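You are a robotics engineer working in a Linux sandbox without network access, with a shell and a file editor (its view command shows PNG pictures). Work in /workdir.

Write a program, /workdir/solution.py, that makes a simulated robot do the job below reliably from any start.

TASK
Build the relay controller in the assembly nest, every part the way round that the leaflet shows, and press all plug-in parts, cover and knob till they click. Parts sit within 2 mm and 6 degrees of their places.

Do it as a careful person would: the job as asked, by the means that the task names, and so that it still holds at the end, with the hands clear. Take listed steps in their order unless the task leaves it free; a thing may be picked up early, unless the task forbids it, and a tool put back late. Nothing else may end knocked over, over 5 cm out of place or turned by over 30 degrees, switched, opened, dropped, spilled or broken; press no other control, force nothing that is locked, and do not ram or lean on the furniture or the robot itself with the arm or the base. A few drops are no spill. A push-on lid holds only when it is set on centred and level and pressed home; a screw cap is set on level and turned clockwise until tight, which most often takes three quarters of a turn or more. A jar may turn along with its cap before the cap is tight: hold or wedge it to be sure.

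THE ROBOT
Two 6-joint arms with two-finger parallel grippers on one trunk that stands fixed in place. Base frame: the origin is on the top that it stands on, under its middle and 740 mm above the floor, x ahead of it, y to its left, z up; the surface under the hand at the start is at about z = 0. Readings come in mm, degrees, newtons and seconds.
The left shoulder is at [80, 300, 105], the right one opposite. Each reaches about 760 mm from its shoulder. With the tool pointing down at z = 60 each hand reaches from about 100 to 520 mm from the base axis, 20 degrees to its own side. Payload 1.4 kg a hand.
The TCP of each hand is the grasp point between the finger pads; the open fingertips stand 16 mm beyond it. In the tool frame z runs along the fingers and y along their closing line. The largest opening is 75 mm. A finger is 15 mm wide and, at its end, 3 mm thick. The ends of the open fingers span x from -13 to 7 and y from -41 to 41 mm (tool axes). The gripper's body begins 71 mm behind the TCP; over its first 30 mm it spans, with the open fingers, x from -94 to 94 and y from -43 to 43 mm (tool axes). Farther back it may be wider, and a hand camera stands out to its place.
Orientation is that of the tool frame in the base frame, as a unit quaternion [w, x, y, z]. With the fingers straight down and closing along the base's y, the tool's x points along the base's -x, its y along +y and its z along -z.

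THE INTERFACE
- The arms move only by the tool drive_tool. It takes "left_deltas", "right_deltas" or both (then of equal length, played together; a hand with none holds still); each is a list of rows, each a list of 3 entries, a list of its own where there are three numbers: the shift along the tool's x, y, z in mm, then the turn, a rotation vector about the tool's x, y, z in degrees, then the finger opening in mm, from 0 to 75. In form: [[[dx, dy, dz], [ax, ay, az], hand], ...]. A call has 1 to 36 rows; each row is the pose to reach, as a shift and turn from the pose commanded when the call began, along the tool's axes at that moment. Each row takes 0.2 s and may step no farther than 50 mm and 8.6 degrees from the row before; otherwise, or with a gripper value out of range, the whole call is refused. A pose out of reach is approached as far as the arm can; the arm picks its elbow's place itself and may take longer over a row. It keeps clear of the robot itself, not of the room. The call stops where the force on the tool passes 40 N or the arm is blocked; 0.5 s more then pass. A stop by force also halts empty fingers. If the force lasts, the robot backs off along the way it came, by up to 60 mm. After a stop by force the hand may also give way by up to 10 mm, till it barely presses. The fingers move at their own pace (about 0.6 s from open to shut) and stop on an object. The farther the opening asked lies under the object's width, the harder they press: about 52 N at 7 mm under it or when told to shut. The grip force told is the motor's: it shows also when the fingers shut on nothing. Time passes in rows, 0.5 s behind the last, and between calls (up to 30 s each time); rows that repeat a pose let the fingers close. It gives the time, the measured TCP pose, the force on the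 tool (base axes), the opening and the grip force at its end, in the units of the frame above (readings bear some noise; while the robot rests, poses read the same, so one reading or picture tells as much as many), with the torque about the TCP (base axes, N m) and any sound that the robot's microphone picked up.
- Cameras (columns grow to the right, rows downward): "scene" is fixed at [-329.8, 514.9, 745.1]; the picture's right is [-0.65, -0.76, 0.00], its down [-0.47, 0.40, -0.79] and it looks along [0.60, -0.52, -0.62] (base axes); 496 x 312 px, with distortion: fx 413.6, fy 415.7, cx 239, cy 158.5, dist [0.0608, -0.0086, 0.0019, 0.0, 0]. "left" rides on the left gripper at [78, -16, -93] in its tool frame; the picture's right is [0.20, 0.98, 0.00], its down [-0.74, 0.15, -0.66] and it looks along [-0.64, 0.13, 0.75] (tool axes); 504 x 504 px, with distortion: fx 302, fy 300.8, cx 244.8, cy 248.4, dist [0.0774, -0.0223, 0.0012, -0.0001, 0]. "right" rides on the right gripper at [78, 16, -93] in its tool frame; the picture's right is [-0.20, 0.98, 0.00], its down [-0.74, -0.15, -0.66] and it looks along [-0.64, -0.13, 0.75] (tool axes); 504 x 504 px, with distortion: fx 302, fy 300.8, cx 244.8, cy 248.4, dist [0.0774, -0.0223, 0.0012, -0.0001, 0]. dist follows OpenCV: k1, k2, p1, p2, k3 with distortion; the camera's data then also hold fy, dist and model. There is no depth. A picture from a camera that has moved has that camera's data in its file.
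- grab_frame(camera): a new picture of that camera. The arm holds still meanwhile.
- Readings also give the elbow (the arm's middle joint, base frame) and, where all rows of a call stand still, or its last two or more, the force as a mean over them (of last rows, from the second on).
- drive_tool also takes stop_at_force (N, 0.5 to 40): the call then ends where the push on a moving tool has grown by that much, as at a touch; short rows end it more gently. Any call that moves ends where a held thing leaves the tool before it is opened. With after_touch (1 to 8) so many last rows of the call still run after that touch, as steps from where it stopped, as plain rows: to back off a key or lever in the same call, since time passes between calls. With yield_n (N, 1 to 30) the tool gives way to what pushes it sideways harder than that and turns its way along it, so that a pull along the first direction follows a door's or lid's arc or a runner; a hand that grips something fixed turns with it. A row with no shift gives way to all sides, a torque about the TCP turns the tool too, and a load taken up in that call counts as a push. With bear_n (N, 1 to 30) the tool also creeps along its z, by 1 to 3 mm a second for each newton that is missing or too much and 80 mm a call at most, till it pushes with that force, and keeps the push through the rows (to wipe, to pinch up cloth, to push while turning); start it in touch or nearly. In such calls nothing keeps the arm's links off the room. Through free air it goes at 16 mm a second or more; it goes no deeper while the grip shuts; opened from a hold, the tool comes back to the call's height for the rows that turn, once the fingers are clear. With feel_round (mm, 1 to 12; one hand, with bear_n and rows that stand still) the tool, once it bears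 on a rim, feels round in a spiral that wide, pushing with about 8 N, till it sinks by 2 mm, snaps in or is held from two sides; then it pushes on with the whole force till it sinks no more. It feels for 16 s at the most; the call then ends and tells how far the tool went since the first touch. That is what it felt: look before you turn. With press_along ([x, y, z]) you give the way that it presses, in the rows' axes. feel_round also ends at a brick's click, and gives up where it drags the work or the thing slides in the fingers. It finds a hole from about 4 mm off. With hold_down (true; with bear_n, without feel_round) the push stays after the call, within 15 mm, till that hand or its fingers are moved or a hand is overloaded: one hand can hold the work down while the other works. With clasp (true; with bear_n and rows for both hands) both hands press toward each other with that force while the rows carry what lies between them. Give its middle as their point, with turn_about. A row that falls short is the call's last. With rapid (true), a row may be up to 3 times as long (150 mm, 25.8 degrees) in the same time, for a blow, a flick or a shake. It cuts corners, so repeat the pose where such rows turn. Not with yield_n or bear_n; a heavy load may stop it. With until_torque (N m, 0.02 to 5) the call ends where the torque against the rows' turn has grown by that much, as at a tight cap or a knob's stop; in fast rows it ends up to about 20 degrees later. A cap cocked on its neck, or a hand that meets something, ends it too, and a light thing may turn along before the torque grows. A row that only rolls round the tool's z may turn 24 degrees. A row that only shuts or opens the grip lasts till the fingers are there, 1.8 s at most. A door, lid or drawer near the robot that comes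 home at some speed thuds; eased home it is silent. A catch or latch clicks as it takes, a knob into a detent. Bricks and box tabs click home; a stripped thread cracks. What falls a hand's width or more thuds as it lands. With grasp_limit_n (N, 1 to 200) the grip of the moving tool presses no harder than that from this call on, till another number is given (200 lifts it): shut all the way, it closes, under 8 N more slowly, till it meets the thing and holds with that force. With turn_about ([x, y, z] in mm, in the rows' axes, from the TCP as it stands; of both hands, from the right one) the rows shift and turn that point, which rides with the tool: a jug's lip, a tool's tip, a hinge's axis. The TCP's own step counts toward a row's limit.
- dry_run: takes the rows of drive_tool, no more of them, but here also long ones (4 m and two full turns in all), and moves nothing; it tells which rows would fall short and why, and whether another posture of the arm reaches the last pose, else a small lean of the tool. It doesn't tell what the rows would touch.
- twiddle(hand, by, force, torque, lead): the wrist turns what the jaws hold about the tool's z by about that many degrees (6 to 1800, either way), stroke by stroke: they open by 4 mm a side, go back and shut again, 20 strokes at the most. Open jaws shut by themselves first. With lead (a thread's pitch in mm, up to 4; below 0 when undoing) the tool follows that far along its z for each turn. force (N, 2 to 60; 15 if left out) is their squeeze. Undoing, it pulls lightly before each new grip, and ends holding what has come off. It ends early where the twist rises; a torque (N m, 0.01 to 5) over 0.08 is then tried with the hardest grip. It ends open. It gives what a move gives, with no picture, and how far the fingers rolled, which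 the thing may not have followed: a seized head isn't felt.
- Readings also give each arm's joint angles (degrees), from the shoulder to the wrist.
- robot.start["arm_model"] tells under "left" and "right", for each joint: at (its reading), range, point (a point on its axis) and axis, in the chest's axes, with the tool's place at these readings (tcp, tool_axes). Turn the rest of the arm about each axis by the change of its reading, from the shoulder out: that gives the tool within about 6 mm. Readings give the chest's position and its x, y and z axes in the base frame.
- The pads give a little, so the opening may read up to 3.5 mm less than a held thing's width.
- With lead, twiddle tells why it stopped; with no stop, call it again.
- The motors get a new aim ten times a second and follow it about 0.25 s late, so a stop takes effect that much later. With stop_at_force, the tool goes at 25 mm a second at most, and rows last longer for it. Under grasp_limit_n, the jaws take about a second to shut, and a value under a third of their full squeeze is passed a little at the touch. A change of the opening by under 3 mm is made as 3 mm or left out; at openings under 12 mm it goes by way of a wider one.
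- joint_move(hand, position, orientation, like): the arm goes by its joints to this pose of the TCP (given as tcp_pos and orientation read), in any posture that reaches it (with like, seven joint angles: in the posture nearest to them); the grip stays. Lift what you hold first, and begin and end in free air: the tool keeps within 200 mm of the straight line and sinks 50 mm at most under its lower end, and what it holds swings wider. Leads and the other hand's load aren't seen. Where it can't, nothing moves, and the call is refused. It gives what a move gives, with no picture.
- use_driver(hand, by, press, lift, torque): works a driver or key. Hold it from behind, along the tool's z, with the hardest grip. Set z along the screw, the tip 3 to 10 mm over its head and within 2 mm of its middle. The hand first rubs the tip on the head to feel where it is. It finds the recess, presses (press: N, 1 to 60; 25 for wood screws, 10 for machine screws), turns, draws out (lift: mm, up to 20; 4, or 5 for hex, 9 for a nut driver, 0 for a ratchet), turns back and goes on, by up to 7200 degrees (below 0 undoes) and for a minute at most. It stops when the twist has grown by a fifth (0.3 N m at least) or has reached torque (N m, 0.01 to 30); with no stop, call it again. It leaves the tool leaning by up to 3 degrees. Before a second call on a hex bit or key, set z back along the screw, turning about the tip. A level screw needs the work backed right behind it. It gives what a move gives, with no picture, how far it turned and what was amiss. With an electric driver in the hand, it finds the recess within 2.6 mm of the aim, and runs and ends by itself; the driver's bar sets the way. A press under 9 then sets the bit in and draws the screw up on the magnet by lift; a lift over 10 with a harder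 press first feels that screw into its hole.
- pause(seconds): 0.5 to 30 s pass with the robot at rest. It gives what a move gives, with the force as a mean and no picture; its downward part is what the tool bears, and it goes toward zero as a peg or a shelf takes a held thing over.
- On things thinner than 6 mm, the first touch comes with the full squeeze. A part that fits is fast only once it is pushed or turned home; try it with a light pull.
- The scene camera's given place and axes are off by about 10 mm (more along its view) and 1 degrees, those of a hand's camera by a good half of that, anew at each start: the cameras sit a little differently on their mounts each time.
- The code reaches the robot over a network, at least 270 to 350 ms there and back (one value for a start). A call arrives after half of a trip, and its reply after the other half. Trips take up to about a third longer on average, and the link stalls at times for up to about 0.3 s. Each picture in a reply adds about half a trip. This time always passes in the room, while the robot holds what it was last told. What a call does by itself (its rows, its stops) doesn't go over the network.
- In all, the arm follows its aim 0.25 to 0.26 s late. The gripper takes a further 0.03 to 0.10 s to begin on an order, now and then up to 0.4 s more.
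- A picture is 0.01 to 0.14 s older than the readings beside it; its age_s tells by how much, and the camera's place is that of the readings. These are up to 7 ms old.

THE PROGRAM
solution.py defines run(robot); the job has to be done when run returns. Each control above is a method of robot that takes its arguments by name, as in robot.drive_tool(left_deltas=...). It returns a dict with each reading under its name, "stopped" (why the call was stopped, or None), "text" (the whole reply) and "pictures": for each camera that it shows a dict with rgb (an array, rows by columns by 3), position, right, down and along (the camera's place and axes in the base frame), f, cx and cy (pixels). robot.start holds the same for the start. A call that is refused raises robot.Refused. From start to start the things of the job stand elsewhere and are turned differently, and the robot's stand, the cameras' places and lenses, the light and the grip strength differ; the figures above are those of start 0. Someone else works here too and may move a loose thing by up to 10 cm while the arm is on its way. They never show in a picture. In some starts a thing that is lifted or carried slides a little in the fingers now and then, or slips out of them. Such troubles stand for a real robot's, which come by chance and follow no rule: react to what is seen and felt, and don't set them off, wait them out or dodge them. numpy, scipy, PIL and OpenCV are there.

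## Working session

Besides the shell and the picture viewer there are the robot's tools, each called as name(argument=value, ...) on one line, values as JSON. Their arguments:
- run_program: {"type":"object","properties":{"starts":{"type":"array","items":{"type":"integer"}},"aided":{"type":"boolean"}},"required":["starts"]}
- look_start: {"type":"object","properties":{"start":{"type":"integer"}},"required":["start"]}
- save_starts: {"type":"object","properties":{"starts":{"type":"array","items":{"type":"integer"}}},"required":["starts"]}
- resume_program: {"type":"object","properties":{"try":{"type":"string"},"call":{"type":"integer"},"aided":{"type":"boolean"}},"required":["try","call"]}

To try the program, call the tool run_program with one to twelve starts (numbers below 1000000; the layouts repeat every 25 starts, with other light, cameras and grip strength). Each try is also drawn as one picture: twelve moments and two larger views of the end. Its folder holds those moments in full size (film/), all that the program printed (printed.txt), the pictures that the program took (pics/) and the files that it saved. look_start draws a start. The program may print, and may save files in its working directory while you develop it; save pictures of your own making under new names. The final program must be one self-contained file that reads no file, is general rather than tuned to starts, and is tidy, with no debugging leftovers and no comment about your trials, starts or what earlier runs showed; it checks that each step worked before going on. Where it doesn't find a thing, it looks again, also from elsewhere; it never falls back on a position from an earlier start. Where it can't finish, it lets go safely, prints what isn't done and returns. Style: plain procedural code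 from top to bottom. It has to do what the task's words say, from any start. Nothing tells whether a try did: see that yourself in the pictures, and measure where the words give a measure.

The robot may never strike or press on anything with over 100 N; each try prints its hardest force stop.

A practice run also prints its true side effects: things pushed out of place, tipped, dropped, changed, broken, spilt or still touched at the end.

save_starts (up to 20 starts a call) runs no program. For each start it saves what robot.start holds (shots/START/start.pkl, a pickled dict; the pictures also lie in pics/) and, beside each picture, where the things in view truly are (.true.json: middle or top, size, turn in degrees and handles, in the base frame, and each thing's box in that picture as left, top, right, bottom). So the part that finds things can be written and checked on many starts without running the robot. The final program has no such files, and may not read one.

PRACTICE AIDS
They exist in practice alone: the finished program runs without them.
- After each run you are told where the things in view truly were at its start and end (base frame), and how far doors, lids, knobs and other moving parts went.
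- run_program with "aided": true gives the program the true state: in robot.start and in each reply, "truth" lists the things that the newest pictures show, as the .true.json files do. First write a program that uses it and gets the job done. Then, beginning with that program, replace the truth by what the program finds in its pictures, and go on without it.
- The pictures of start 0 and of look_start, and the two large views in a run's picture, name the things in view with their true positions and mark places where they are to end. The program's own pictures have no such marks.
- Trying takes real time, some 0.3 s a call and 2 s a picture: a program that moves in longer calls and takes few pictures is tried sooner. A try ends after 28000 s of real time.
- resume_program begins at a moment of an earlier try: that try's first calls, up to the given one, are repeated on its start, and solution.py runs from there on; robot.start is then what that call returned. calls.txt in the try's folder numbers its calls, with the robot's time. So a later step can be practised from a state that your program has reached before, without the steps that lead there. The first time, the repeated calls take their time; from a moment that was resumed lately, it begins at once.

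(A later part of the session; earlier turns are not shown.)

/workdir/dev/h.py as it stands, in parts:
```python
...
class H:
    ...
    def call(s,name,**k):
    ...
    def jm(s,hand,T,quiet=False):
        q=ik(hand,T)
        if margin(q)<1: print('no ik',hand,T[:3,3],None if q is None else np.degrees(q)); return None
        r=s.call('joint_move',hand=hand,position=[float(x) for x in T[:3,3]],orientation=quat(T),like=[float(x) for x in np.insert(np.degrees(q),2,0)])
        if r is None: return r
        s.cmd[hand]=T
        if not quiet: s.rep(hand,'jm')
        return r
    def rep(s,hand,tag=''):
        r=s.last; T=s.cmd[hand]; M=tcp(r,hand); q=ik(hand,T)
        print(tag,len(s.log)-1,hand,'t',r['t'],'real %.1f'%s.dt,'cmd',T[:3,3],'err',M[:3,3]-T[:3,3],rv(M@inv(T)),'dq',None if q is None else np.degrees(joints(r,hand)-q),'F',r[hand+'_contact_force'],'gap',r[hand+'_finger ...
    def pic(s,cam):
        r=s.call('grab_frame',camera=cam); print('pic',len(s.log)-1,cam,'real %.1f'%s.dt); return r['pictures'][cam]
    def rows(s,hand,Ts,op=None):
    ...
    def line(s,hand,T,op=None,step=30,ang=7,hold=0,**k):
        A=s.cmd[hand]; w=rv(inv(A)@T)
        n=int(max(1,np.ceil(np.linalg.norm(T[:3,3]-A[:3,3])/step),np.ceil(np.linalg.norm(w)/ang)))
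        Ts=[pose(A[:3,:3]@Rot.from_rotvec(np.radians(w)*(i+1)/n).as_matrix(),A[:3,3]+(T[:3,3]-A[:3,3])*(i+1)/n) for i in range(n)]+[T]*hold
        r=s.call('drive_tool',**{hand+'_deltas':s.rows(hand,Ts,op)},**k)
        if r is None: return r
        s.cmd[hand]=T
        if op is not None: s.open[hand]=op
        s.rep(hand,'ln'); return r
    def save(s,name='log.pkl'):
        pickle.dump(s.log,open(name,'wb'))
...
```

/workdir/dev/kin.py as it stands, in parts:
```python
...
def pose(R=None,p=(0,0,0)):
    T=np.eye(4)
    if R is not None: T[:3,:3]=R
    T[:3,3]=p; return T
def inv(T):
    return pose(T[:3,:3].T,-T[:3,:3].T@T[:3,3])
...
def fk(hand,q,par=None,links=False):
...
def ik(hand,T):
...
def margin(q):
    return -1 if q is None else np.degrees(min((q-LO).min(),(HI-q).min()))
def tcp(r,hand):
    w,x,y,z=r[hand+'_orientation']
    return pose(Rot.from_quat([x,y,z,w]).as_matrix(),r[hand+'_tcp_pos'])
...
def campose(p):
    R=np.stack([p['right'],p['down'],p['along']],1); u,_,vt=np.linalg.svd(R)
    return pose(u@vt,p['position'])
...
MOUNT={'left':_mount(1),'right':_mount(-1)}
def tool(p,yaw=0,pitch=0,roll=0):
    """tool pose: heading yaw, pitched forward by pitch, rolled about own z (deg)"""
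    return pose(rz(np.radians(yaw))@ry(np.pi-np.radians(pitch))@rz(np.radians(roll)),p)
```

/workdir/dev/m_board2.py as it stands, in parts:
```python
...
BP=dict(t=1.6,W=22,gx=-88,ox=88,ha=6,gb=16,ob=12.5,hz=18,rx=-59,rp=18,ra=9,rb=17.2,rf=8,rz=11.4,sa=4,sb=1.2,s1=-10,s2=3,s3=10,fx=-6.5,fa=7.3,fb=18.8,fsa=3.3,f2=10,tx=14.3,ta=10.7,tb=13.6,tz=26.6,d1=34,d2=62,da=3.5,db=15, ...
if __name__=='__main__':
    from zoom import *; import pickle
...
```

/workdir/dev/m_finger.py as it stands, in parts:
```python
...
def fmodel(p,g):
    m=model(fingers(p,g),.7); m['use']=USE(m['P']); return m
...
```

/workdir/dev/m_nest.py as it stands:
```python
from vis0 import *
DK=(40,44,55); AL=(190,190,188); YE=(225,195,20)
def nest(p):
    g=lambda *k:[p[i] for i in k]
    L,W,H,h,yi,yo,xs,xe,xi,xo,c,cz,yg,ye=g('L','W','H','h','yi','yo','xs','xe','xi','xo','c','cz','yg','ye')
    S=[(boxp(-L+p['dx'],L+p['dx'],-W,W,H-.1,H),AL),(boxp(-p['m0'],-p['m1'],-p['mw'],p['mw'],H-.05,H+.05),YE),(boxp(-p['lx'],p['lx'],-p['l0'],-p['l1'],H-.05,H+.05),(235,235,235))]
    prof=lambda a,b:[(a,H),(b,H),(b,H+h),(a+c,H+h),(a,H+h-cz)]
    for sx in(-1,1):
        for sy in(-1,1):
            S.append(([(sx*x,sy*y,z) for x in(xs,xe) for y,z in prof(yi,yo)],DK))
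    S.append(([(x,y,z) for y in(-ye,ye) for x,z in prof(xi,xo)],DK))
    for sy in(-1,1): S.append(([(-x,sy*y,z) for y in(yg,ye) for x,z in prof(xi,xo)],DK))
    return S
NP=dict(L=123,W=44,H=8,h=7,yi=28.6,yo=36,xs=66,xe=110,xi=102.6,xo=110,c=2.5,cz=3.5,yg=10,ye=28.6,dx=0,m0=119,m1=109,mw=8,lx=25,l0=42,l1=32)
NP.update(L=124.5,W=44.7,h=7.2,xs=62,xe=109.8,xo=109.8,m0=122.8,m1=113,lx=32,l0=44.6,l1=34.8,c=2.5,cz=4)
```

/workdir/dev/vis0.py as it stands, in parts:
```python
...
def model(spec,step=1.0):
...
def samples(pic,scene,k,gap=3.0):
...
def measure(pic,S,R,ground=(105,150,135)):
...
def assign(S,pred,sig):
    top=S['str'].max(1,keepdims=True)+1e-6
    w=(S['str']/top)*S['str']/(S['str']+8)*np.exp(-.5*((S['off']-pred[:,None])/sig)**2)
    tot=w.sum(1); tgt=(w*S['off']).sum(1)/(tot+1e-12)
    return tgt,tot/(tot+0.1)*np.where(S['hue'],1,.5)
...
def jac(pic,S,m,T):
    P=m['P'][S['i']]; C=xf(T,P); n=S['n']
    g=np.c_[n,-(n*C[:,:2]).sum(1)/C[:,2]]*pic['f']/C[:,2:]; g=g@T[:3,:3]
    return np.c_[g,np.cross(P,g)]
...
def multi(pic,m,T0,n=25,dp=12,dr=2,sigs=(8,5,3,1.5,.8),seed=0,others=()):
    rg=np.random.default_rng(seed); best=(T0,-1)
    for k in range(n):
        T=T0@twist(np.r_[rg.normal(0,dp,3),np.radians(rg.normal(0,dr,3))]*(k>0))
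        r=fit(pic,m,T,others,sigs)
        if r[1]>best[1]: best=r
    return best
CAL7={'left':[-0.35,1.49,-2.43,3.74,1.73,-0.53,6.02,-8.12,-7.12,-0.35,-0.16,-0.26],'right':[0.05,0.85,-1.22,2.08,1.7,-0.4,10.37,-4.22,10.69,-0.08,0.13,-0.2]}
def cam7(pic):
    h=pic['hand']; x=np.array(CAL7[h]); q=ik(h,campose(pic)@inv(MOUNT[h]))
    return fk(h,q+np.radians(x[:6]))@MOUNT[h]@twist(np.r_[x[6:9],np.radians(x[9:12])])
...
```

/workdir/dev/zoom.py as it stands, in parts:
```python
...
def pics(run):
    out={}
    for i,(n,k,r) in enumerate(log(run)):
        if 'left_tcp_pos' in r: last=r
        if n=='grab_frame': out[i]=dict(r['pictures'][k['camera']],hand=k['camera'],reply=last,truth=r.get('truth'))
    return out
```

View /workdir/v/a.png

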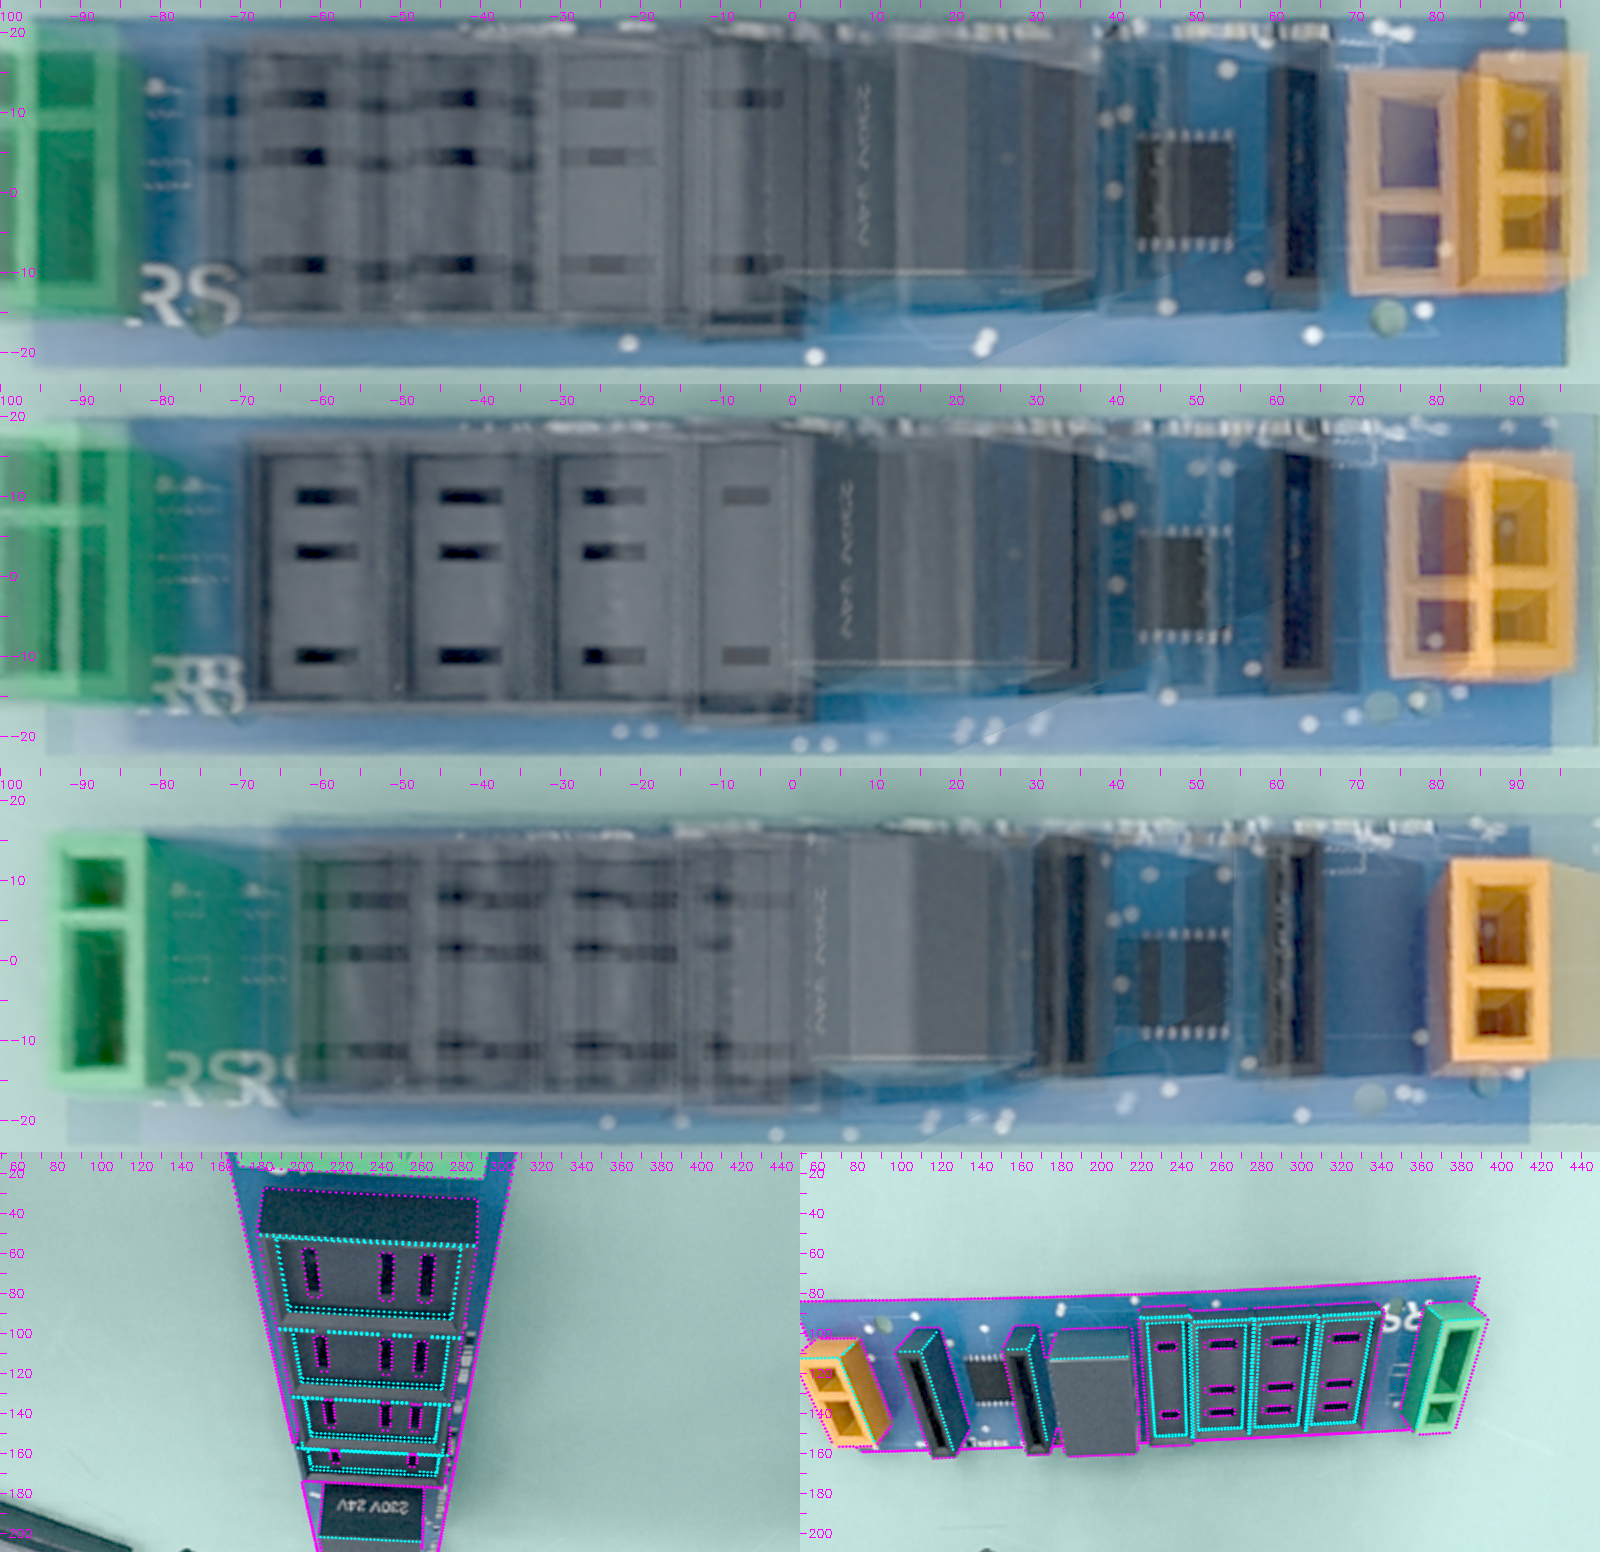

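```bash
cd /workdir
cat > solution.py <<'E'
import sys,os,time
sys.path.insert(0,'/workdir/dev')
from h import *
from vis0 import CAL7,twist
free=lambda p: not ((p[:,0]>495+p[:,2]*.55)&(p[:,1]>-330)&(p[:,1]<150)).any() and (np.hypot(p[:,0],p[:,1])>110).all()
def poses(hand,tgt,n,seed):
    rg=np.random.default_rng(seed); L=[]
    while len(L)<n:
        d=rg.uniform(170,330); az=rg.uniform(0,360); el=rg.uniform(35,88)
        u=-np.array([np.cos(np.radians(el))*np.cos(np.radians(az)),np.cos(np.radians(el))*np.sin(np.radians(az)),np.sin(np.radians(el))])
        c=np.array([rg.uniform(-.2,.2),-.42,1]); c/=np.linalg.norm(c)
        T=pose(Rot.from_rotvec(u*rg.uniform(0,6.28)).as_matrix()@Rot.align_vectors([u],[c])[0].as_matrix(),np.array(tgt)-u*d)@inv(MOUNT[hand])
        pts=np.array([[x,y,z,1] for x,z in((-13,16),(7,16),(-94,-71),(94,-93),(-94,-101),(-100,-200)) for y in(-43,43)])@T.T
        if margin(ik(hand,T))>4 and pts[:,2].min()>85 and free(pts) and T[2,2]<-.4: L.append(T)
    L.sort(key=lambda T:ik(hand,T)[5]); return L
def run(robot):
    h=H(robot); R='right'; t0=time.time()
    def grab(name): h.call('grab_frame',camera=R); h.log[-1][1]['name']=name
    h.jm('left',tool([300,400,220],20,20),1)
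    h.call('drive_tool',right_deltas=[[[0,0,0],[0,0,0],0]]*3); h.open[R]=0
    for T in poses(R,(300,-40,8),24,1):
        if h.jm(R,T,1): grab('pose')
    print('real',time.time()-t0)
    T0=tool([300,-90,80],0,0,-90); q0=ik(R,T0); print(np.degrees(q0))
    for j in range(6):
        for s in(1,-1):
            q=q0.copy(); q[j]+=s*np.radians(4); h.jm(R,fk(R,q),1); h.line(R,T0,hold=0); grab('hyst%d%+d'%(j,s))
    for k in range(3): h.line(R,T0,hold=2)
    grab('settled')
    T=T0.copy()
    for ax,d in((0,.5),(0,.5),(0,1),(0,-1),(0,-1),(1,.5),(1,.5),(1,1),(1,-1),(1,-1),(2,-.5),(2,-.5),(2,-1),(2,1),(2,1)):
        T=T.copy(); T[ax,3]+=d; h.line(R,T,hold=2); grab('step')
    T=tool([300,-70,55],0,0,-90); h.line(R,T,hold=2); grab('above')
    r=h.line(R,tool([300,-70,5],0,0,-90),stop_at_force=6); print(r['text']); grab('touch')
    M=tcp(r,R)
    r=h.call('drive_tool',right_deltas=[[[0,0,-25],[0,0,0],0]]*4); N=tcp(r,R); print('after 25 up',N[:3,3]-M[:3,3])
    h.cmd[R]=N.copy()
    for dz in(2,0,-2,-4,-7,-10,-14,-7,0,5,25):
        T=N.copy(); T[2,3]=M[2,3]+dz; r=h.line(R,T,hold=2,step=5); grab('press')
        if r['stopped']: print(r['text']); break
    h.jm(R,N)
    T=N.copy(); T[2,3]=M[2,3]+2; h.line(R,T)
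    r=h.call('drive_tool',right_deltas=[[[0,0,0],[0,0,0],0]]*15,bear_n=20); h.rep(R,'bear'); print(r['text']); grab('bear')
    r=h.call('drive_tool',right_deltas=[[[0,0,0],[0,0,0],0]]*3); h.rep(R,'still')
    r=h.call('drive_tool',right_deltas=[[[0,0,-25],[0,0,0],0]]*4); h.rep(R,'up')
    h.save(); print('real',time.time()-t0)
if __name__=='__main__':
    print(len(poses('right',(300,-40,8),24,1)))
E
python3 solution.py
```

```text
24
```

run_program(starts=[25])

```text
start 25: the program ran to its end; ended at 152 s after 153 calls; force stops 0; side effects: none; picture: runs/009_start25/film.png
truly, at the start (base frame, mm): dark grey housing base middle [164.0, 83.0, 7.0], turned 46.0 degrees; blue main board middle [350.0, 210.0, 13.0], turned -90.0 degrees; yellow plug-in relay middle [393.0, 7.0, 7.0], turned -144.0 degrees; teal plug-in relay middle [355.0, -190.0, 13.0], turned 0.0 degrees; yellow plug-in relay middle [411.0, -112.0, 7.0], turned 19.0 degrees; red fuse carrier middle [311.0, -173.0, 23.0], turned 170.0 degrees; green terminal plug middle [175.0, -241.0, 7.0], turned -100.0 degrees; orange terminal plug middle [461.0, -321.0, 7.0], turned 106.0 degrees; small display board middle [401.0, -479.0, 18.0], turned -52.0 degrees; pale grey housing cover middle [560.0, 268.0, 20.0], turned 42.0 degrees; black knob middle [128.0, -157.0, 8.0], turned 67.0 degrees; foam kit tray middle [300.0, -340.0, 7.0], turned -90.0 degrees; controller leaflet middle [616.0, -87.0, 133.0], turned -89.0 degrees; finished goods bin middle [635.0, -570.0, 30.0], turned -90.0 degrees
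truly, at the end (base frame, mm): dark grey housing base middle [164.0, 83.0, 7.0], turned 46.0 degrees; blue main board middle [350.0, 210.0, 13.0], turned -90.0 degrees; yellow plug-in relay middle [393.0, 7.0, 7.0], turned -144.0 degrees; teal plug-in relay middle [355.0, -190.0, 13.0], turned 0.0 degrees; yellow plug-in relay middle [411.0, -112.0, 7.0], turned 19.0 degrees; red fuse carrier middle [311.0, -173.0, 23.0], turned 170.0 degrees; green terminal plug middle [175.0, -241.0, 7.0], turned -100.0 degrees; pale grey housing cover middle [560.0, 268.0, 20.0], turned 42.0 degrees; black knob middle [128.0, -157.0, 8.0], turned 67.0 degrees; foam kit tray middle [300.0, -340.0, 7.0], turned -90.0 degrees; controller leaflet middle [616.0, -87.0, 133.0], turned -89.0 degrees
  11.9] err [ 0.1  0.  13. ] [ 0.41 -0.41 -0.  ] dq [ 0.02 -1.41 -1.11  2.    0.05  0.02] F [1.0, 1.3, 4.4] gap 0.0  []
ln 140 right t 135.6 real 1.2 cmd [299.7 -69.3  18.9] err [ 0.  -0.4  6.4] [ 0.32 -0.32 -0.  ] dq [ 0.02 -0.97 -0.2   0.75  0.05  0.02] F [-0.2, -0.3, 0.8] gap 0.0  []
ln 142 right t 137.8 real 1.0 cmd [299.7 -69.3  25.9] err [-0.4 -1.2  2.6] [-0.08 -0.08  0.  ] dq [-0.08 -0.47  0.15  0.39  0.05 -0.08] F [0.5, 0.3, -0.5] gap 0.0  []
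ln 144 right t 139.7 real 1.1 cmd [299.7 -69.3  30.9] err [-0.4 -1.8  1.8] [-0.08 -0.08  0.  ] dq [-0.08 -0.43  0.26  0.15  0.05 -0.08] F [-0.8, -1.1, -0.6] gap 0.0  []
ln 146 right t 142.2 real 1.4 cmd [299.7 -69.3  50.9] err [ 0.6 -0.4  1.3] [0. 0. 0.] dq [-0.08 -0.07 -0.19  0.33  0.05 -0.08] F [-0.2, 0.5, -0.8] gap 0.0  []
jm 148 right t 143.7 real 0.7 cmd [299.7 -69.3  46.4] err [0.2 0.3 2.1] [ 0.08 -0.24  0.16] dq [ 0.02 -0.2  -0.21  0.28  0.05 -0.08] F [-1.1, -2.1, 0.6] gap 0.0  []
ln 149 right t 144.8 real 0.7 cmd [299.7 -69.3  27.9] err [-0.1  0.   3. ] [ 0.08 -0.08 -0.  ] dq [ 0.02 -0.33 -0.27  0.48  0.05  0.02] F [0.6, -0.9, 0.5] gap 0.0  []
bear 150 right t 148.6 real 3.1 cmd [299.7 -69.3  27.9] err [ 0.2 -0.1 -4.5] [ 0.16 -1.13 -0.16] dq [ 0.32 -0.43  1.73 -2.22  0.75  0.42] F [-0.3, 2.4, 18.2] gap 0.0  []
t: 148.6
left_tcp_pos: [299.5, 400.3, 220.7]
left_orientation: [0.171, -0.171, 0.97, 0.032]
left_contact_force: [-0.6, -0.7, -0.6]
left_mean force: [0.01, -0.03, -0.07]
left_ft_torque: [0.0, 0.01, 0.0]
left_finger_gap: 74.9
left_grip_force: 0.1
left_joint angles: [-22.8, -7.6, 0.0, 89.2, 78.4, 89.3, -2.6]
left_elbow: [46.0, 294.1, 367.1]
right_tcp_pos: [299.9, -69.4, 23.4]
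right_orientation: [0.005, -0.706, 0.708, -0.004]
right_contact_force: [-0.3, 2.4, 18.2]
right_mean force: [0.34, 2.46, 15.8]
right_ft_torque: [0.06, 0.15, -0.02]
right_finger_gap: 0.0
right_grip_force: 40.1
right_joint angles: [49.1, 23.3, 0.0, 99.9, 56.2, 90.5, -40.8]
right_elbow: [141.1, -206.0, 347.8]
right joints allow a turn about the tool's z of: [170.0, -70.0]
chest position: [0.0, 0.0, 105.0]
chest axes: [[1.0, 0.0, 0.0002], [0.0, 1.0, 0.0], [-0.0002, 0.0, 1.0]]
still 152 right t 150.5 real 1.1 cmd [299.7 -69.3  27.9] err [ 0.2 -0.1 -4.4] [ 0.16 -1.13 -0.16] dq [ 0.32 -0.53  1.73 -2.22  0.75  0.42] F [-1.2, 1.4, 18.7] gap 0.0  []
up 153 right t 152.2 real 1.2 cmd [299.7 -69.3  27.9] err [ 0.5 -0.6 -3.1] [ 0.16 -1.13  0.  ] dq [ 0.22 -0.63  1.63 -1.82  0.75  0.22] F [-1.2, -0.8, 3.9] gap 0.0  []
real 178.94808197021484
```

```bash
cd /workdir; cut -c1-330 runs/009*/printed.txt | sed 's/real [0-9.]* cmd/cmd/' | head -70
```

```text
real 59.91065716743469
[ 46.62  17.6   94.44  67.96  90.   -43.38]
ln 52 right t 50.4 cmd [300. -90.  80.] err [-1.1  0.3 -0.4] [-0.32 -0.16  0.16] dq [ 0.28 -0.    0.06  0.04  0.3   0.08] F [-1.3, 0.4, -0.5] gap 0.0  []
ln 55 right t 53.0 cmd [300. -90.  80.] err [ 0.  -0.2  1.3] [-0.16  0.   -0.16] dq [-0.02  0.1  -0.34  0.44  0.1   0.28] F [-2.8, -4.1, -1.0] gap 0.0  []
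ln 58 right t 55.6 cmd [300. -90.  80.] err [ 0.5 -0.9 -3.1] [-0.16  0.16 -0.4 ] dq [-0.22  0.3   0.36 -0.46  0.    0.08] F [3.1, 3.8, 0.8] gap 0.0  []
ln 61 right t 58.3 cmd [300. -90.  80.] err [ 1.5 -0.7  0.6] [ 0.08 -0.24 -0.32] dq [-0.22 -0.1  -0.04 -0.16  0.    0.08] F [0.4, 0.2, 0.3] gap 0.0  []
ln 64 right t 60.9 cmd [300. -90.  80.] err [-0.4 -0.5  0.2] [-0.08  0.24 -0.16] dq [-0.12  0.1  -0.14  0.24 -0.1   0.08] F [-1.0, -0.4, -0.7] gap 0.0  []
ln 67 right t 63.5 cmd [300. -90.  80.] err [2.8 2.7 3.4] [ 0.49 -0.32 -0.32] dq [-0.12  0.3  -1.14  0.34 -0.1   0.28] F [1.2, 3.4, 1.0] gap 0.0  []
ln 70 right t 66.0 cmd [300. -90.  80.] err [-0.9 -0.7 -1. ] [-0.24  0.08 -0.16] dq [0.08 0.1  0.16 0.04 0.1  0.28] F [2.4, 2.1, 1.0] gap 0.0  []
ln 73 right t 68.6 cmd [300. -90.  80.] err [-0.2  1.1  0.5] [-0.   -0.16  0.  ] dq [ 0.18  0.1  -0.24  0.04  0.1   0.18] F [-2.4, -3.3, -1.8] gap 0.0  []
ln 76 right t 71.2 cmd [300. -90.  80.] err [0.6 0.3 0.3] [ 0.   -0.16 -0.16] dq [-0.02  0.1  -0.14  0.04  0.1   0.18] F [0.1, 0.0, 0.0] gap 0.0  []
ln 79 right t 73.8 cmd [300. -90.  80.] err [-0.2  0.1  1. ] [ 0.08  0.4  -0.08] dq [-0.12  0.1  -0.44  0.44 -0.4  -0.02] F [-2.5, -1.9, -1.5] gap 0.0  []
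ln 82 right t 76.4 cmd [300. -90.  80.] err [-1.   0.6 -0.3] [ 0.    0.16 -0.16] dq [ 0.08  0.1  -0.04  0.14 -0.2   0.28] F [1.7, 2.0, 0.7] gap 0.0  []
ln 85 right t 79.0 cmd [300. -90.  80.] err [ 0.1 -0.2  0.2] [-0.08  0.24  0.16] dq [-0.12  0.2  -0.24  0.24 -0.1  -0.22] F [-4.5, -3.6, -1.9] gap 0.0  []
ln 87 right t 80.9 cmd [300. -90.  80.] err [0.2 0.5 0.3] [0.08 0.08 0.16] dq [-0.02  0.1  -0.24  0.14 -0.2  -0.22] F [-0.8, -1.1, -1.3] gap 0.0  []
ln 88 right t 82.3 cmd [300. -90.  80.] err [0.2 0.5 0.3] [0.08 0.08 0.16] dq [-0.02  0.1  -0.24  0.14 -0.2  -0.22] F [-0.8, -1.3, -0.1] gap 0.0  []
ln 89 right t 83.8 cmd [300. -90.  80.] err [0.2 0.5 0.3] [0.08 0.08 0.16] dq [-0.02  0.1  -0.24  0.14 -0.2  -0.22] F [-1.1, -1.0, -1.2] gap 0.0  []
ln 91 right t 85.7 cmd [300.5 -90.   80. ] err [-0.2  0.5  0.4] [0.08 0.08 0.16] dq [ 0.04  0.02 -0.14  0.12 -0.2  -0.16] F [-0.5, -1.3, -0.5] gap 0.0  []
ln 93 right t 87.6 cmd [301. -90.  80.] err [-0.7  0.6  0.4] [0.08 0.08 0.16] dq [ 0.1  -0.05 -0.04  0.1  -0.2  -0.1 ] F [-0.3, -0.5, 0.4] gap 0.0  []
ln 95 right t 89.5 cmd [302. -90.  80.] err [-1.2  0.5  0.4] [0.08 0.08 0.16] dq [ 0.11 -0.1   0.06  0.05 -0.2   0.01] F [-1.3, -1.1, -0.3] gap 0.0  []
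ln 97 right t 91.5 cmd [301. -90.  80.] err [-0.2  0.5  0.4] [0.08 0.08 0.16] dq [-0.    0.05 -0.14  0.1  -0.2  -0.1 ] F [-1.3, -1.5, -1.3] gap 0.0  []
ln 99 right t 93.4 cmd [300. -90.  80.] err [0.5 0.8 0.5] [0.08 0.08 0.16] dq [-0.02  0.2  -0.34  0.14 -0.2  -0.22] F [-0.5, -1.3, -0.1] gap 0.0  []
ln 101 right t 95.3 cmd [300.  -89.5  80. ] err [0.6 0.3 0.5] [0.08 0.08 0.16] dq [-0.08  0.12 -0.24  0.12 -0.2  -0.28] F [-0.6, -0.4, 0.3] gap 0.0  []
ln 103 right t 97.3 cmd [300. -89.  80.] err [0.2 0.7 0.7] [0.24 0.08 0.16] dq [-0.04  0.04 -0.23  0.09 -0.2  -0.14] F [-1.0, -0.2, -0.6] gap 0.0  []
ln 105 right t 99.2 cmd [300. -88.  80.] err [ 0.7 -0.1  0.3] [0.08 0.08 0.16] dq [-0.15  0.08 -0.12  0.04 -0.2  -0.25] F [-0.8, -1.8, -0.9] gap 0.0  []
ln 107 right t 101.1 cmd [300. -89.  80.] err [0.9 0.6 0.4] [0.08 0.08 0.16] dq [-0.14  0.24 -0.33  0.19 -0.2  -0.14] F [-0.8, -0.4, -0.4] gap 0.0  []
ln 109 right t 103.0 cmd [300. -90.  80.] err [1.  1.1 0.1] [0.08 0.08 0.  ] dq [-0.12  0.4  -0.54  0.14 -0.2  -0.12] F [-0.1, 0.8, 0.2] gap 0.0  []
ln 111 right t 104.9 cmd [300.  -90.   79.5] err [-0.1  0.2 -0.6] [-0.08  0.24  0.  ] dq [-0.02  0.38 -0.23  0.25 -0.2  -0.02] F [1.5, 0.9, -0.5] gap 0.0  []
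ln 113 right t 106.8 cmd [300. -90.  79.] err [-0.2  0.4 -0.1] [-0.08  0.24  0.  ] dq [-0.02  0.36 -0.33  0.36 -0.2  -0.02] F [0.0, 1.4, -0.4] gap 0.0  []
ln 115 right t 108.8 cmd [300. -90.  78.] err [-0.3  0.5  0.6] [-0.08  0.24  0.08] dq [-0.02  0.33 -0.51  0.48 -0.2  -0.02] F [0.3, 1.0, -0.1] gap 0.0  []
ln 117 right t 110.7 cmd [300. -90.  79.] err [-0.3  0.5 -0.4] [-0.08  0.24  0.08] dq [-0.02  0.36 -0.33  0.26 -0.2  -0.02] F [0.3, 0.0, 0.1] gap 0.0  []
ln 119 right t 112.6 cmd [300. -90.  80.] err [-0.3  0.2 -1.4] [-0.08  0.24  0.  ] dq [-0.02  0.4  -0.14  0.04 -0.2  -0.02] F [0.4, 0.8, 0.1] gap 0.0  []
ln 121 right t 114.8 cmd [300. -70.  55.] err [ 0.7 -1.4  1.3] [0.   0.32 0.  ] dq [-0.28  0.   -0.21  0.41 -0.2  -0.28] F [-0.9, -0.9, 0.1] gap 0.0  []
ln 123 right t 117.8 cmd [300. -70.   5.] err [ 0.2 -0.2 20.9] [ 0.08  0.24 -0.16] dq [-0.18 -1.53 -2.77  4.4  -0.2  -0.08] F [2.5, 2.1, -0.1] gap 0.0 stopped in row 2 (right hand): the force on the tool changed by as much as was asked; the commanded pose now lies on the row's line, as far along as the tool got []
t: 117.8
left_tcp_pos: [299.4, 400.3, 220.7]
left_orientation: [0.171, -0.171, 0.97, 0.032]
left_contact_force: [0.1, -1.6, -0.4]
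left_ft_torque: [0.02, 0.05, -0.01]
left_finger_gap: 74.9
left_grip_force: 0.1
left_joint angles: [-22.8, -7.6, 0.0, 89.2, 78.4, 89.3, -2.6]
left_elbow: [46.0, 294.1, 367.1]
right_tcp_pos: [300.2, -70.2, 25.9]
right_orientation: [-0.001, -0.706, 0.708, 0.002]
right_contact_force: [2.5, 2.1, -0.1]
right_ft_torque: [-0.08, 0.04, -0.05]
right_finger_gap: 0.0
right_grip_force: 39.9
right_joint angles: [48.6, 23.6, 0.0, 98.9, 57.6, 89.8, -41.3]
right_elbow: [143.1, -206.0, 346.8]
right joints allow a turn about the tool's z of: [170.0, -70.0]
chest position: [0.0, 0.0, 105.0]
chest axes: [[1.0, 0.0, 0.0], [0.0, 1.0, 0.0], [0.0, 0.0, 1.0]]
stopped in row 2 (right hand): the force on the tool changed by as much as was asked; the commanded pose now lies on the row's line, as far along as the tool got
after 25 up [-0.5  0.9 20.5]
ln 126 right t 122.0 cmd [299.7 -69.3  27.9] err [-0.2 -0.6  7.5] [ 0.32 -0.32 -0.08] dq [ 0.02 -1.03 -0.37  0.98  0.05  0.02] F [0.6, 0.0, -0.7] gap 0.0  []
ln 128 right t 123.9 cmd [299.7 -69.3  25.9] err [ 0.4 -1.   7.4] [ 0.32 -0.32 -0.08] dq [-0.08 -0.97 -0.45  0.99  0.05  0.02] F [1.1, 1.2, 0.4] gap 0.0  []
ln 130 right t 125.8 cmd [299.7 -69.3  23.9] err [ 0.4 -1.   7.8] [ 0.24 -0.41 -0.08] dq [-0.08 -1.01 -0.43  1.01  0.05  0.02] F [-0.4, 0.0, -0.3] gap 0.0  []
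ln 132 right t 127.8 cmd [299.7 -69.3  21.9] err [ 0.3 -0.5  7.3] [ 0.32 -0.32 -0.08] dq [-0.08 -0.95 -0.5   0.93  0.05  0.02] F [1.2, -0.5, -0.2] gap 0.0  []
ln 134 right t 129.7 cmd [299.7 -69.3  18.9] err [ 0.  -1.4  7.3] [ 0.32 -0.32 -0.08] dq [-0.08 -1.07 -0.2   0.95  0.05 -0.08] F [-0.8, -0.4, 0.4] gap 0.0  []
ln 136 right t 131.6 cmd [299.7 -69.3  15.9] err [ 0.4 -0.4  9.2] [ 0.24 -0.41 -0.  ] dq [-0.08 -1.1  -0.6   1.27  0.05  0.02] F [0.0, -0.1, 3.1] gap 0.0  []
ln 138 right t 133.5 cmd [299.7 -69.3  11.9] err [ 0.1  0.  13. ] [ 0.41 -0.41 -0.  ] dq [ 0.02 -1.41 -1.11  2.    0.05  0.02] F [1.0, 1.3, 4.4] gap 0.0  []
ln 140 right t 135.6 cmd [299.7 -69.3  18.9] err [ 0.  -0.4  6.4] [ 0.32 -0.32 -0.  ] dq [ 0.02 -0.97 -0.2   0.75  0.05  0.02] F [-0.2, -0.3, 0.8] gap 0.0  []
ln 142 right t 137.8 cmd [299.7 -69.3  25.9] err [-0.4 -1.2  2.6] [-0.08 -0.08  0.  ] dq [-0.08 -0.47  0.15  0.39  0.05 -0.08] F [0.5, 0.3, -0.5] gap 0.0  []
ln 144 right t 139.7 cmd [299.7 -69.3  30.9] err [-0.4 -1.8  1.8] [-0.08 -0.08  0.  ] dq [-0.08 -0.43  0.26  0.15  0.05 -0.08] F [-0.8, -1.1, -0.6] gap 0.0  []
ln 146 right t 142.2 cmd [299.7 -69.3  50.9] err [ 0.6 -0.4  1.3] [0. 0. 0.] dq [-0.08 -0.07 -0.19  0.33  0.05 -0.08] F [-0.2, 0.5, -0.8] gap 0.0  []
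jm 148 right t 143.7 cmd [299.7 -69.3  46.4] err [0.2 0.3 2.1] [ 0.08 -0.24  0.16] dq [ 0.02 -0.2  -0.21  0.28  0.05 -0.08] F [-1.1, -2.1, 0.6] gap 0.0  []
ln 149 right t 144.8 cmd [299.7 -69.3  27.9] err [-0.1  0.   3. ] [ 0.08 -0.08 -0.  ] dq [ 0.02 -0.33 -0.27  0.48  0.05  0.02] F [0.6, -0.9, 0.5] gap 0.0  []
bear 150 right t 148.6 cmd [299.7 -69.3  27.9] err [ 0.2 -0.1 -4.5] [ 0.16 -1.13 -0.16] dq [ 0.32 -0.43  1.73 -2.22  0.75  0.42] F [-0.3, 2.4, 18.2] gap 0.0  []
```

```bash
cd /workdir/dev; cat > /tmp/a.py <<'E'
import sys; sys.path.insert(0,'/workdir/dev')
from m_nest import *; from zoom import *; import pickle
import m_finger
np.set_printoptions(precision=2,suppress=True,linewidth=200)
L=log(9); P=pics(9); N=pickle.load(open('nest2.pkl','rb')); print(N[0]); m=model(nest(N[0]))
fp,fpos=pickle.load(open('finger2.pkl','rb')); fm=m_finger.fmodel(fp,0.01)
W=pose(rz(-np.pi/2),(300,-70,0)); O=[]; last=None
for i,p in P.items():
    name=L[i][1]['name']; T0=inv(cam7(p))@W; oth=[(fm,fpos['right'])]
    T,q=multi(p,m,T0,6,4,1,others=oth)
    S=samples(p,[(m,T)]+oth,0); measure(p,S,2); J=jac(p,S,m,T); tg,w=assign(S,np.zeros(len(J)),.6); H=J.T@(J*w[:,None])
    O.append(dict(i=i,name=name,T=T,q=q,H=H,C=campose(p),r=p['reply']))
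    X=cam7(p)@T; print(i,name,round(q,2),X[:3,3],rv(X@inv(W)),np.sqrt(np.diag(np.linalg.inv(H)))*[1,1,1,57,57,57])
pickle.dump(O,open('obs9.pkl','wb'))
E
python3 /tmp/a.py | cut -c1-200
```

```text
{'L': np.float64(124.69536643349632), 'W': np.float64(44.789599555749895), 'H': 8, 'h': np.float64(7.271973576405596), 'yi': np.float64(28.574717498738508), 'yo': np.float64(35.98032404320758), 'xs': 
4 pose 0.88 [304.62 -70.76   1.19] [-0.04 -0.3   0.3 ] [0.17 0.05 0.21 0.25 0.08 0.04]
6 pose 0.9 [303.25 -70.33   1.7 ] [-0.14  0.07  0.42] [0.36 0.09 0.36 0.28 0.11 0.05]
8 pose 0.86 [302.79 -71.21  -1.21] [ 0.09 -0.3   0.39] [0.26 0.05 0.21 0.28 0.12 0.05]
10 pose 0.9 [304.42 -72.35   2.  ] [0.02 0.39 0.45] [0.1  0.04 0.23 0.32 0.19 0.03]
12 pose 0.9 [303.81 -72.21   0.37] [0.13 0.2  0.54] [0.17 0.04 0.3  0.48 0.2  0.05]
14 pose 0.89 [302.38 -68.67   4.96] [-0.    0.19  0.05] [0.54 0.39 0.49 0.21 0.14 0.1 ]
16 pose 0.9 [303.18 -68.49   0.5 ] [0.16 0.07 0.33] [0.13 0.07 0.17 0.15 0.07 0.05]
18 pose 0.9 [302.51 -68.33   0.88] [-0.06  0.03  0.53] [0.13 0.1  0.18 0.12 0.08 0.05]
20 pose 0.9 [302.66 -69.09   0.14] [0.35 0.27 0.5 ] [0.14 0.16 0.31 0.19 0.14 0.07]
22 pose 0.89 [302.29 -67.59   1.4 ] [0.25 0.14 0.7 ] [0.13 0.33 0.37 0.15 0.17 0.14]
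24 pose 0.9 [303.22 -67.41   0.68] [0.15 0.02 0.47] [0.1  0.16 0.23 0.12 0.1  0.07]
26 pose 0.87 [302.41 -69.06  -0.63] [0.15 0.25 0.49] [0.06 0.05 0.1  0.1  0.06 0.03]
28 pose 0.86 [302.94 -68.47   1.35] [-0.13  0.03  0.29] [0.07 0.11 0.15 0.1  0.09 0.06]
30 pose 0.84 [302.34 -69.22   0.01] [-0.04  0.34  0.65] [0.06 0.04 0.06 0.07 0.05 0.03]
32 pose 0.86 [302.18 -68.24  -0.03] [0.19 0.21 0.54] [0.09 0.04 0.1  0.16 0.11 0.03]
34 pose 0.86 [302.48 -69.62   0.28] [-0.04  0.4   0.68] [0.06 0.07 0.08 0.08 0.07 0.05]
36 pose 0.83 [302.59 -68.2   -0.29] [ 0.07 -0.24  0.65] [0.09 0.03 0.09 0.23 0.1  0.02]
38 pose 0.88 [301.87 -68.12  -0.67] [0.13 0.06 0.77] [0.1  0.03 0.13 0.29 0.11 0.03]
40 pose 0.87 [304.22 -67.88   1.05] [-0.04  0.22  0.32] [0.12 0.09 0.3  0.31 0.16 0.05]
42 pose 0.89 [303.52 -66.45   3.8 ] [-0.28 -0.15  0.4 ] [0.11 0.15 0.19 0.11 0.12 0.08]
44 pose 0.87 [303.6  -67.47   0.1 ] [0.06 0.61 0.69] [0.11 0.07 0.19 0.22 0.09 0.04]
46 pose 0.87 [305.75 -69.34   0.32] [-0.14 -0.55  0.35] [0.18 0.05 0.26 0.49 0.18 0.04]
48 pose 0.86 [304.82 -69.14  -0.46] [-0.06 -0.13  0.62] [0.19 0.07 0.32 0.53 0.23 0.05]
50 pose 0.86 [305.05 -68.02   0.9 ] [-0.    0.34  0.57] [0.19 0.06 0.28 0.34 0.13 0.04]
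53 hyst0+1 0.9 [301.89 -71.09  -0.12] [0.07 0.52 0.59] [0.12 0.03 0.1  0.18 0.07 0.03]
56 hyst0-1 0.89 [300.28 -70.34  -0.05] [0.02 0.59 0.85] [0.11 0.03 0.1  0.18 0.07 0.03]
59 hyst1+1 0.89 [300.47 -70.97   0.07] [-0.05  0.73  0.73] [0.09 0.03 0.09 0.17 0.07 0.02]
62 hyst1-1 0.89 [301.46 -70.73  -0.22] [0.09 0.54 0.65] [0.11 0.03 0.1  0.18 0.07 0.03]
65 hyst2+1 0.89 [300.6  -70.56  -0.05] [0.04 0.61 0.78] [0.1  0.03 0.09 0.17 0.07 0.03]
68 hyst2-1 0.89 [300.76 -69.83  -0.49] [-0.01  0.51  0.92] [0.12 0.03 0.1  0.19 0.07 0.03]
71 hyst3+1 0.89 [300.87 -70.13   0.09] [0.09 0.49 0.77] [0.09 0.03 0.09 0.17 0.07 0.02]
74 hyst3-1 0.89 [300.69 -70.62   0.04] [0.02 0.53 0.77] [0.12 0.03 0.1  0.18 0.07 0.03]
77 hyst4+1 0.9 [301.38 -71.17  -0.06] [0.03 0.64 0.62] [0.12 0.03 0.1  0.18 0.07 0.03]
80 hyst4-1 0.89 [301.9  -71.56   0.09] [0.01 0.51 0.58] [0.11 0.03 0.1  0.18 0.07 0.03]
83 hyst5+1 0.89 [301.69 -70.74   0.06] [0.09 0.5  0.67] [0.12 0.03 0.1  0.18 0.07 0.03]
86 hyst5-1 0.9 [301.33 -71.13  -0.  ] [-0.02  0.62  0.62] [0.12 0.03 0.1  0.18 0.07 0.03]
90 settled 0.9 [301.27 -71.12   0.06] [-0.01  0.61  0.63] [0.11 0.03 0.1  0.18 0.07 0.03]
92 step 0.9 [301.25 -71.18   0.03] [-0.02  0.66  0.63] [0.12 0.03 0.1  0.18 0.07 0.03]
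94 step 0.9 [301.34 -71.04   0.01] [-0.01  0.58  0.63] [0.11 0.03 0.1  0.18 0.07 0.03]
96 step 0.89 [301.56 -71.37  -0.03] [0.   0.54 0.59] [0.12 0.03 0.1  0.18 0.07 0.03]
98 step 0.89 [301.52 -71.4   -0.07] [-0.01  0.6   0.59] [0.11 0.03 0.1  0.18 0.07 0.03]
100 step 0.89 [301.24 -71.09   0.06] [-0.    0.57  0.64] [0.11 0.03 0.1  0.18 0.07 0.03]
102 step 0.89 [301.21 -71.1    0.02] [-0.    0.56  0.65] [0.12 0.03 0.1  0.18 0.07 0.03]
104 step 0.9 [300.61 -70.67   0.03] [0.   0.59 0.76] [0.12 0.03 0.1  0.18 0.07 0.03]
106 step 0.89 [300.73 -70.77  -0.04] [0.02 0.6  0.73] [0.11 0.03 0.1  0.18 0.07 0.03]
108 step 0.89 [300.97 -70.77  -0.05] [0.   0.62 0.7 ] [0.11 0.03 0.09 0.18 0.07 0.03]
110 step 0.89 [301.38 -71.07  -0.01] [0.05 0.56 0.64] [0.12 0.03 0.1  0.18 0.07 0.03]
112 step 0.89 [301.56 -70.92   0.1 ] [0.06 0.51 0.65] [0.12 0.03 0.1  0.18 0.07 0.03]
114 step 0.89 [301.41 -70.77   0.07] [0.04 0.61 0.67] [0.12 0.03 0.1  0.18 0.07 0.03]
116 step 0.89 [301.48 -70.49   0.01] [0.06 0.52 0.7 ] [0.12 0.03 0.1  0.18 0.07 0.03]
118 step 0.9 [301.4  -70.58   0.03] [0.06 0.49 0.69] [0.11 0.03 0.1  0.18 0.07 0.03]
120 step 0.89 [301.49 -70.8    0.08] [0.04 0.51 0.67] [0.12 0.03 0.1  0.18 0.07 0.03]
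122 above 0.89 [300.97 -69.45  -0.1 ] [0.16 0.39 0.85] [0.08 0.02 0.07 0.15 0.06 0.02]
124 touch 0.87 [301.24 -68.87  -0.22] [0.26 0.32 0.83] [0.06 0.02 0.06 0.1  0.05 0.02]
127 press 0.88 [301.41 -69.16  -0.26] [0.2  0.35 0.79] [0.07 0.02 0.06 0.12 0.05 0.02]
129 press 0.88 [301.47 -69.31  -0.34] [0.2  0.36 0.73] [0.07 0.02 0.06 0.11 0.05 0.02]
131 press 0.88 [301.97 -69.53  -0.54] [0.2  0.41 0.67] [0.07 0.02 0.06 0.11 0.06 0.02]
133 press 0.88 [301.71 -69.26  -0.56] [0.21 0.38 0.72] [0.07 0.02 0.06 0.11 0.06 0.02]
135 press 0.88 [301.72 -69.75  -0.29] [0.22 0.38 0.66] [0.06 0.02 0.06 0.1  0.06 0.02]
137 press 0.87 [301.72 -69.43  -0.54] [0.25 0.33 0.71] [0.06 0.02 0.06 0.1  0.05 0.02]
139 press 0.87 [301.75 -69.3   -0.81] [0.26 0.33 0.71] [0.06 0.02 0.06 0.1  0.06 0.02]
141 press 0.87 [301.3  -69.4   -0.41] [0.23 0.35 0.77] [0.06 0.02 0.06 0.1  0.05 0.02]
143 press 0.88 [301.28 -69.79   0.02] [0.13 0.52 0.71] [0.06 0.02 0.06 0.11 0.06 0.02]
145 press 0.88 [301.55 -70.25   0.05] [0.12 0.49 0.65] [0.07 0.02 0.06 0.11 0.05 0.02]
147 press 0.89 [301.09 -70.18   0.02] [0.12 0.47 0.71] [0.08 0.02 0.07 0.15 0.06 0.02]
151 bear 0.87 [302.01 -69.03  -2.18] [0.33 0.43 0.63] [0.06 0.02 0.06 0.1  0.05 0.02]
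```

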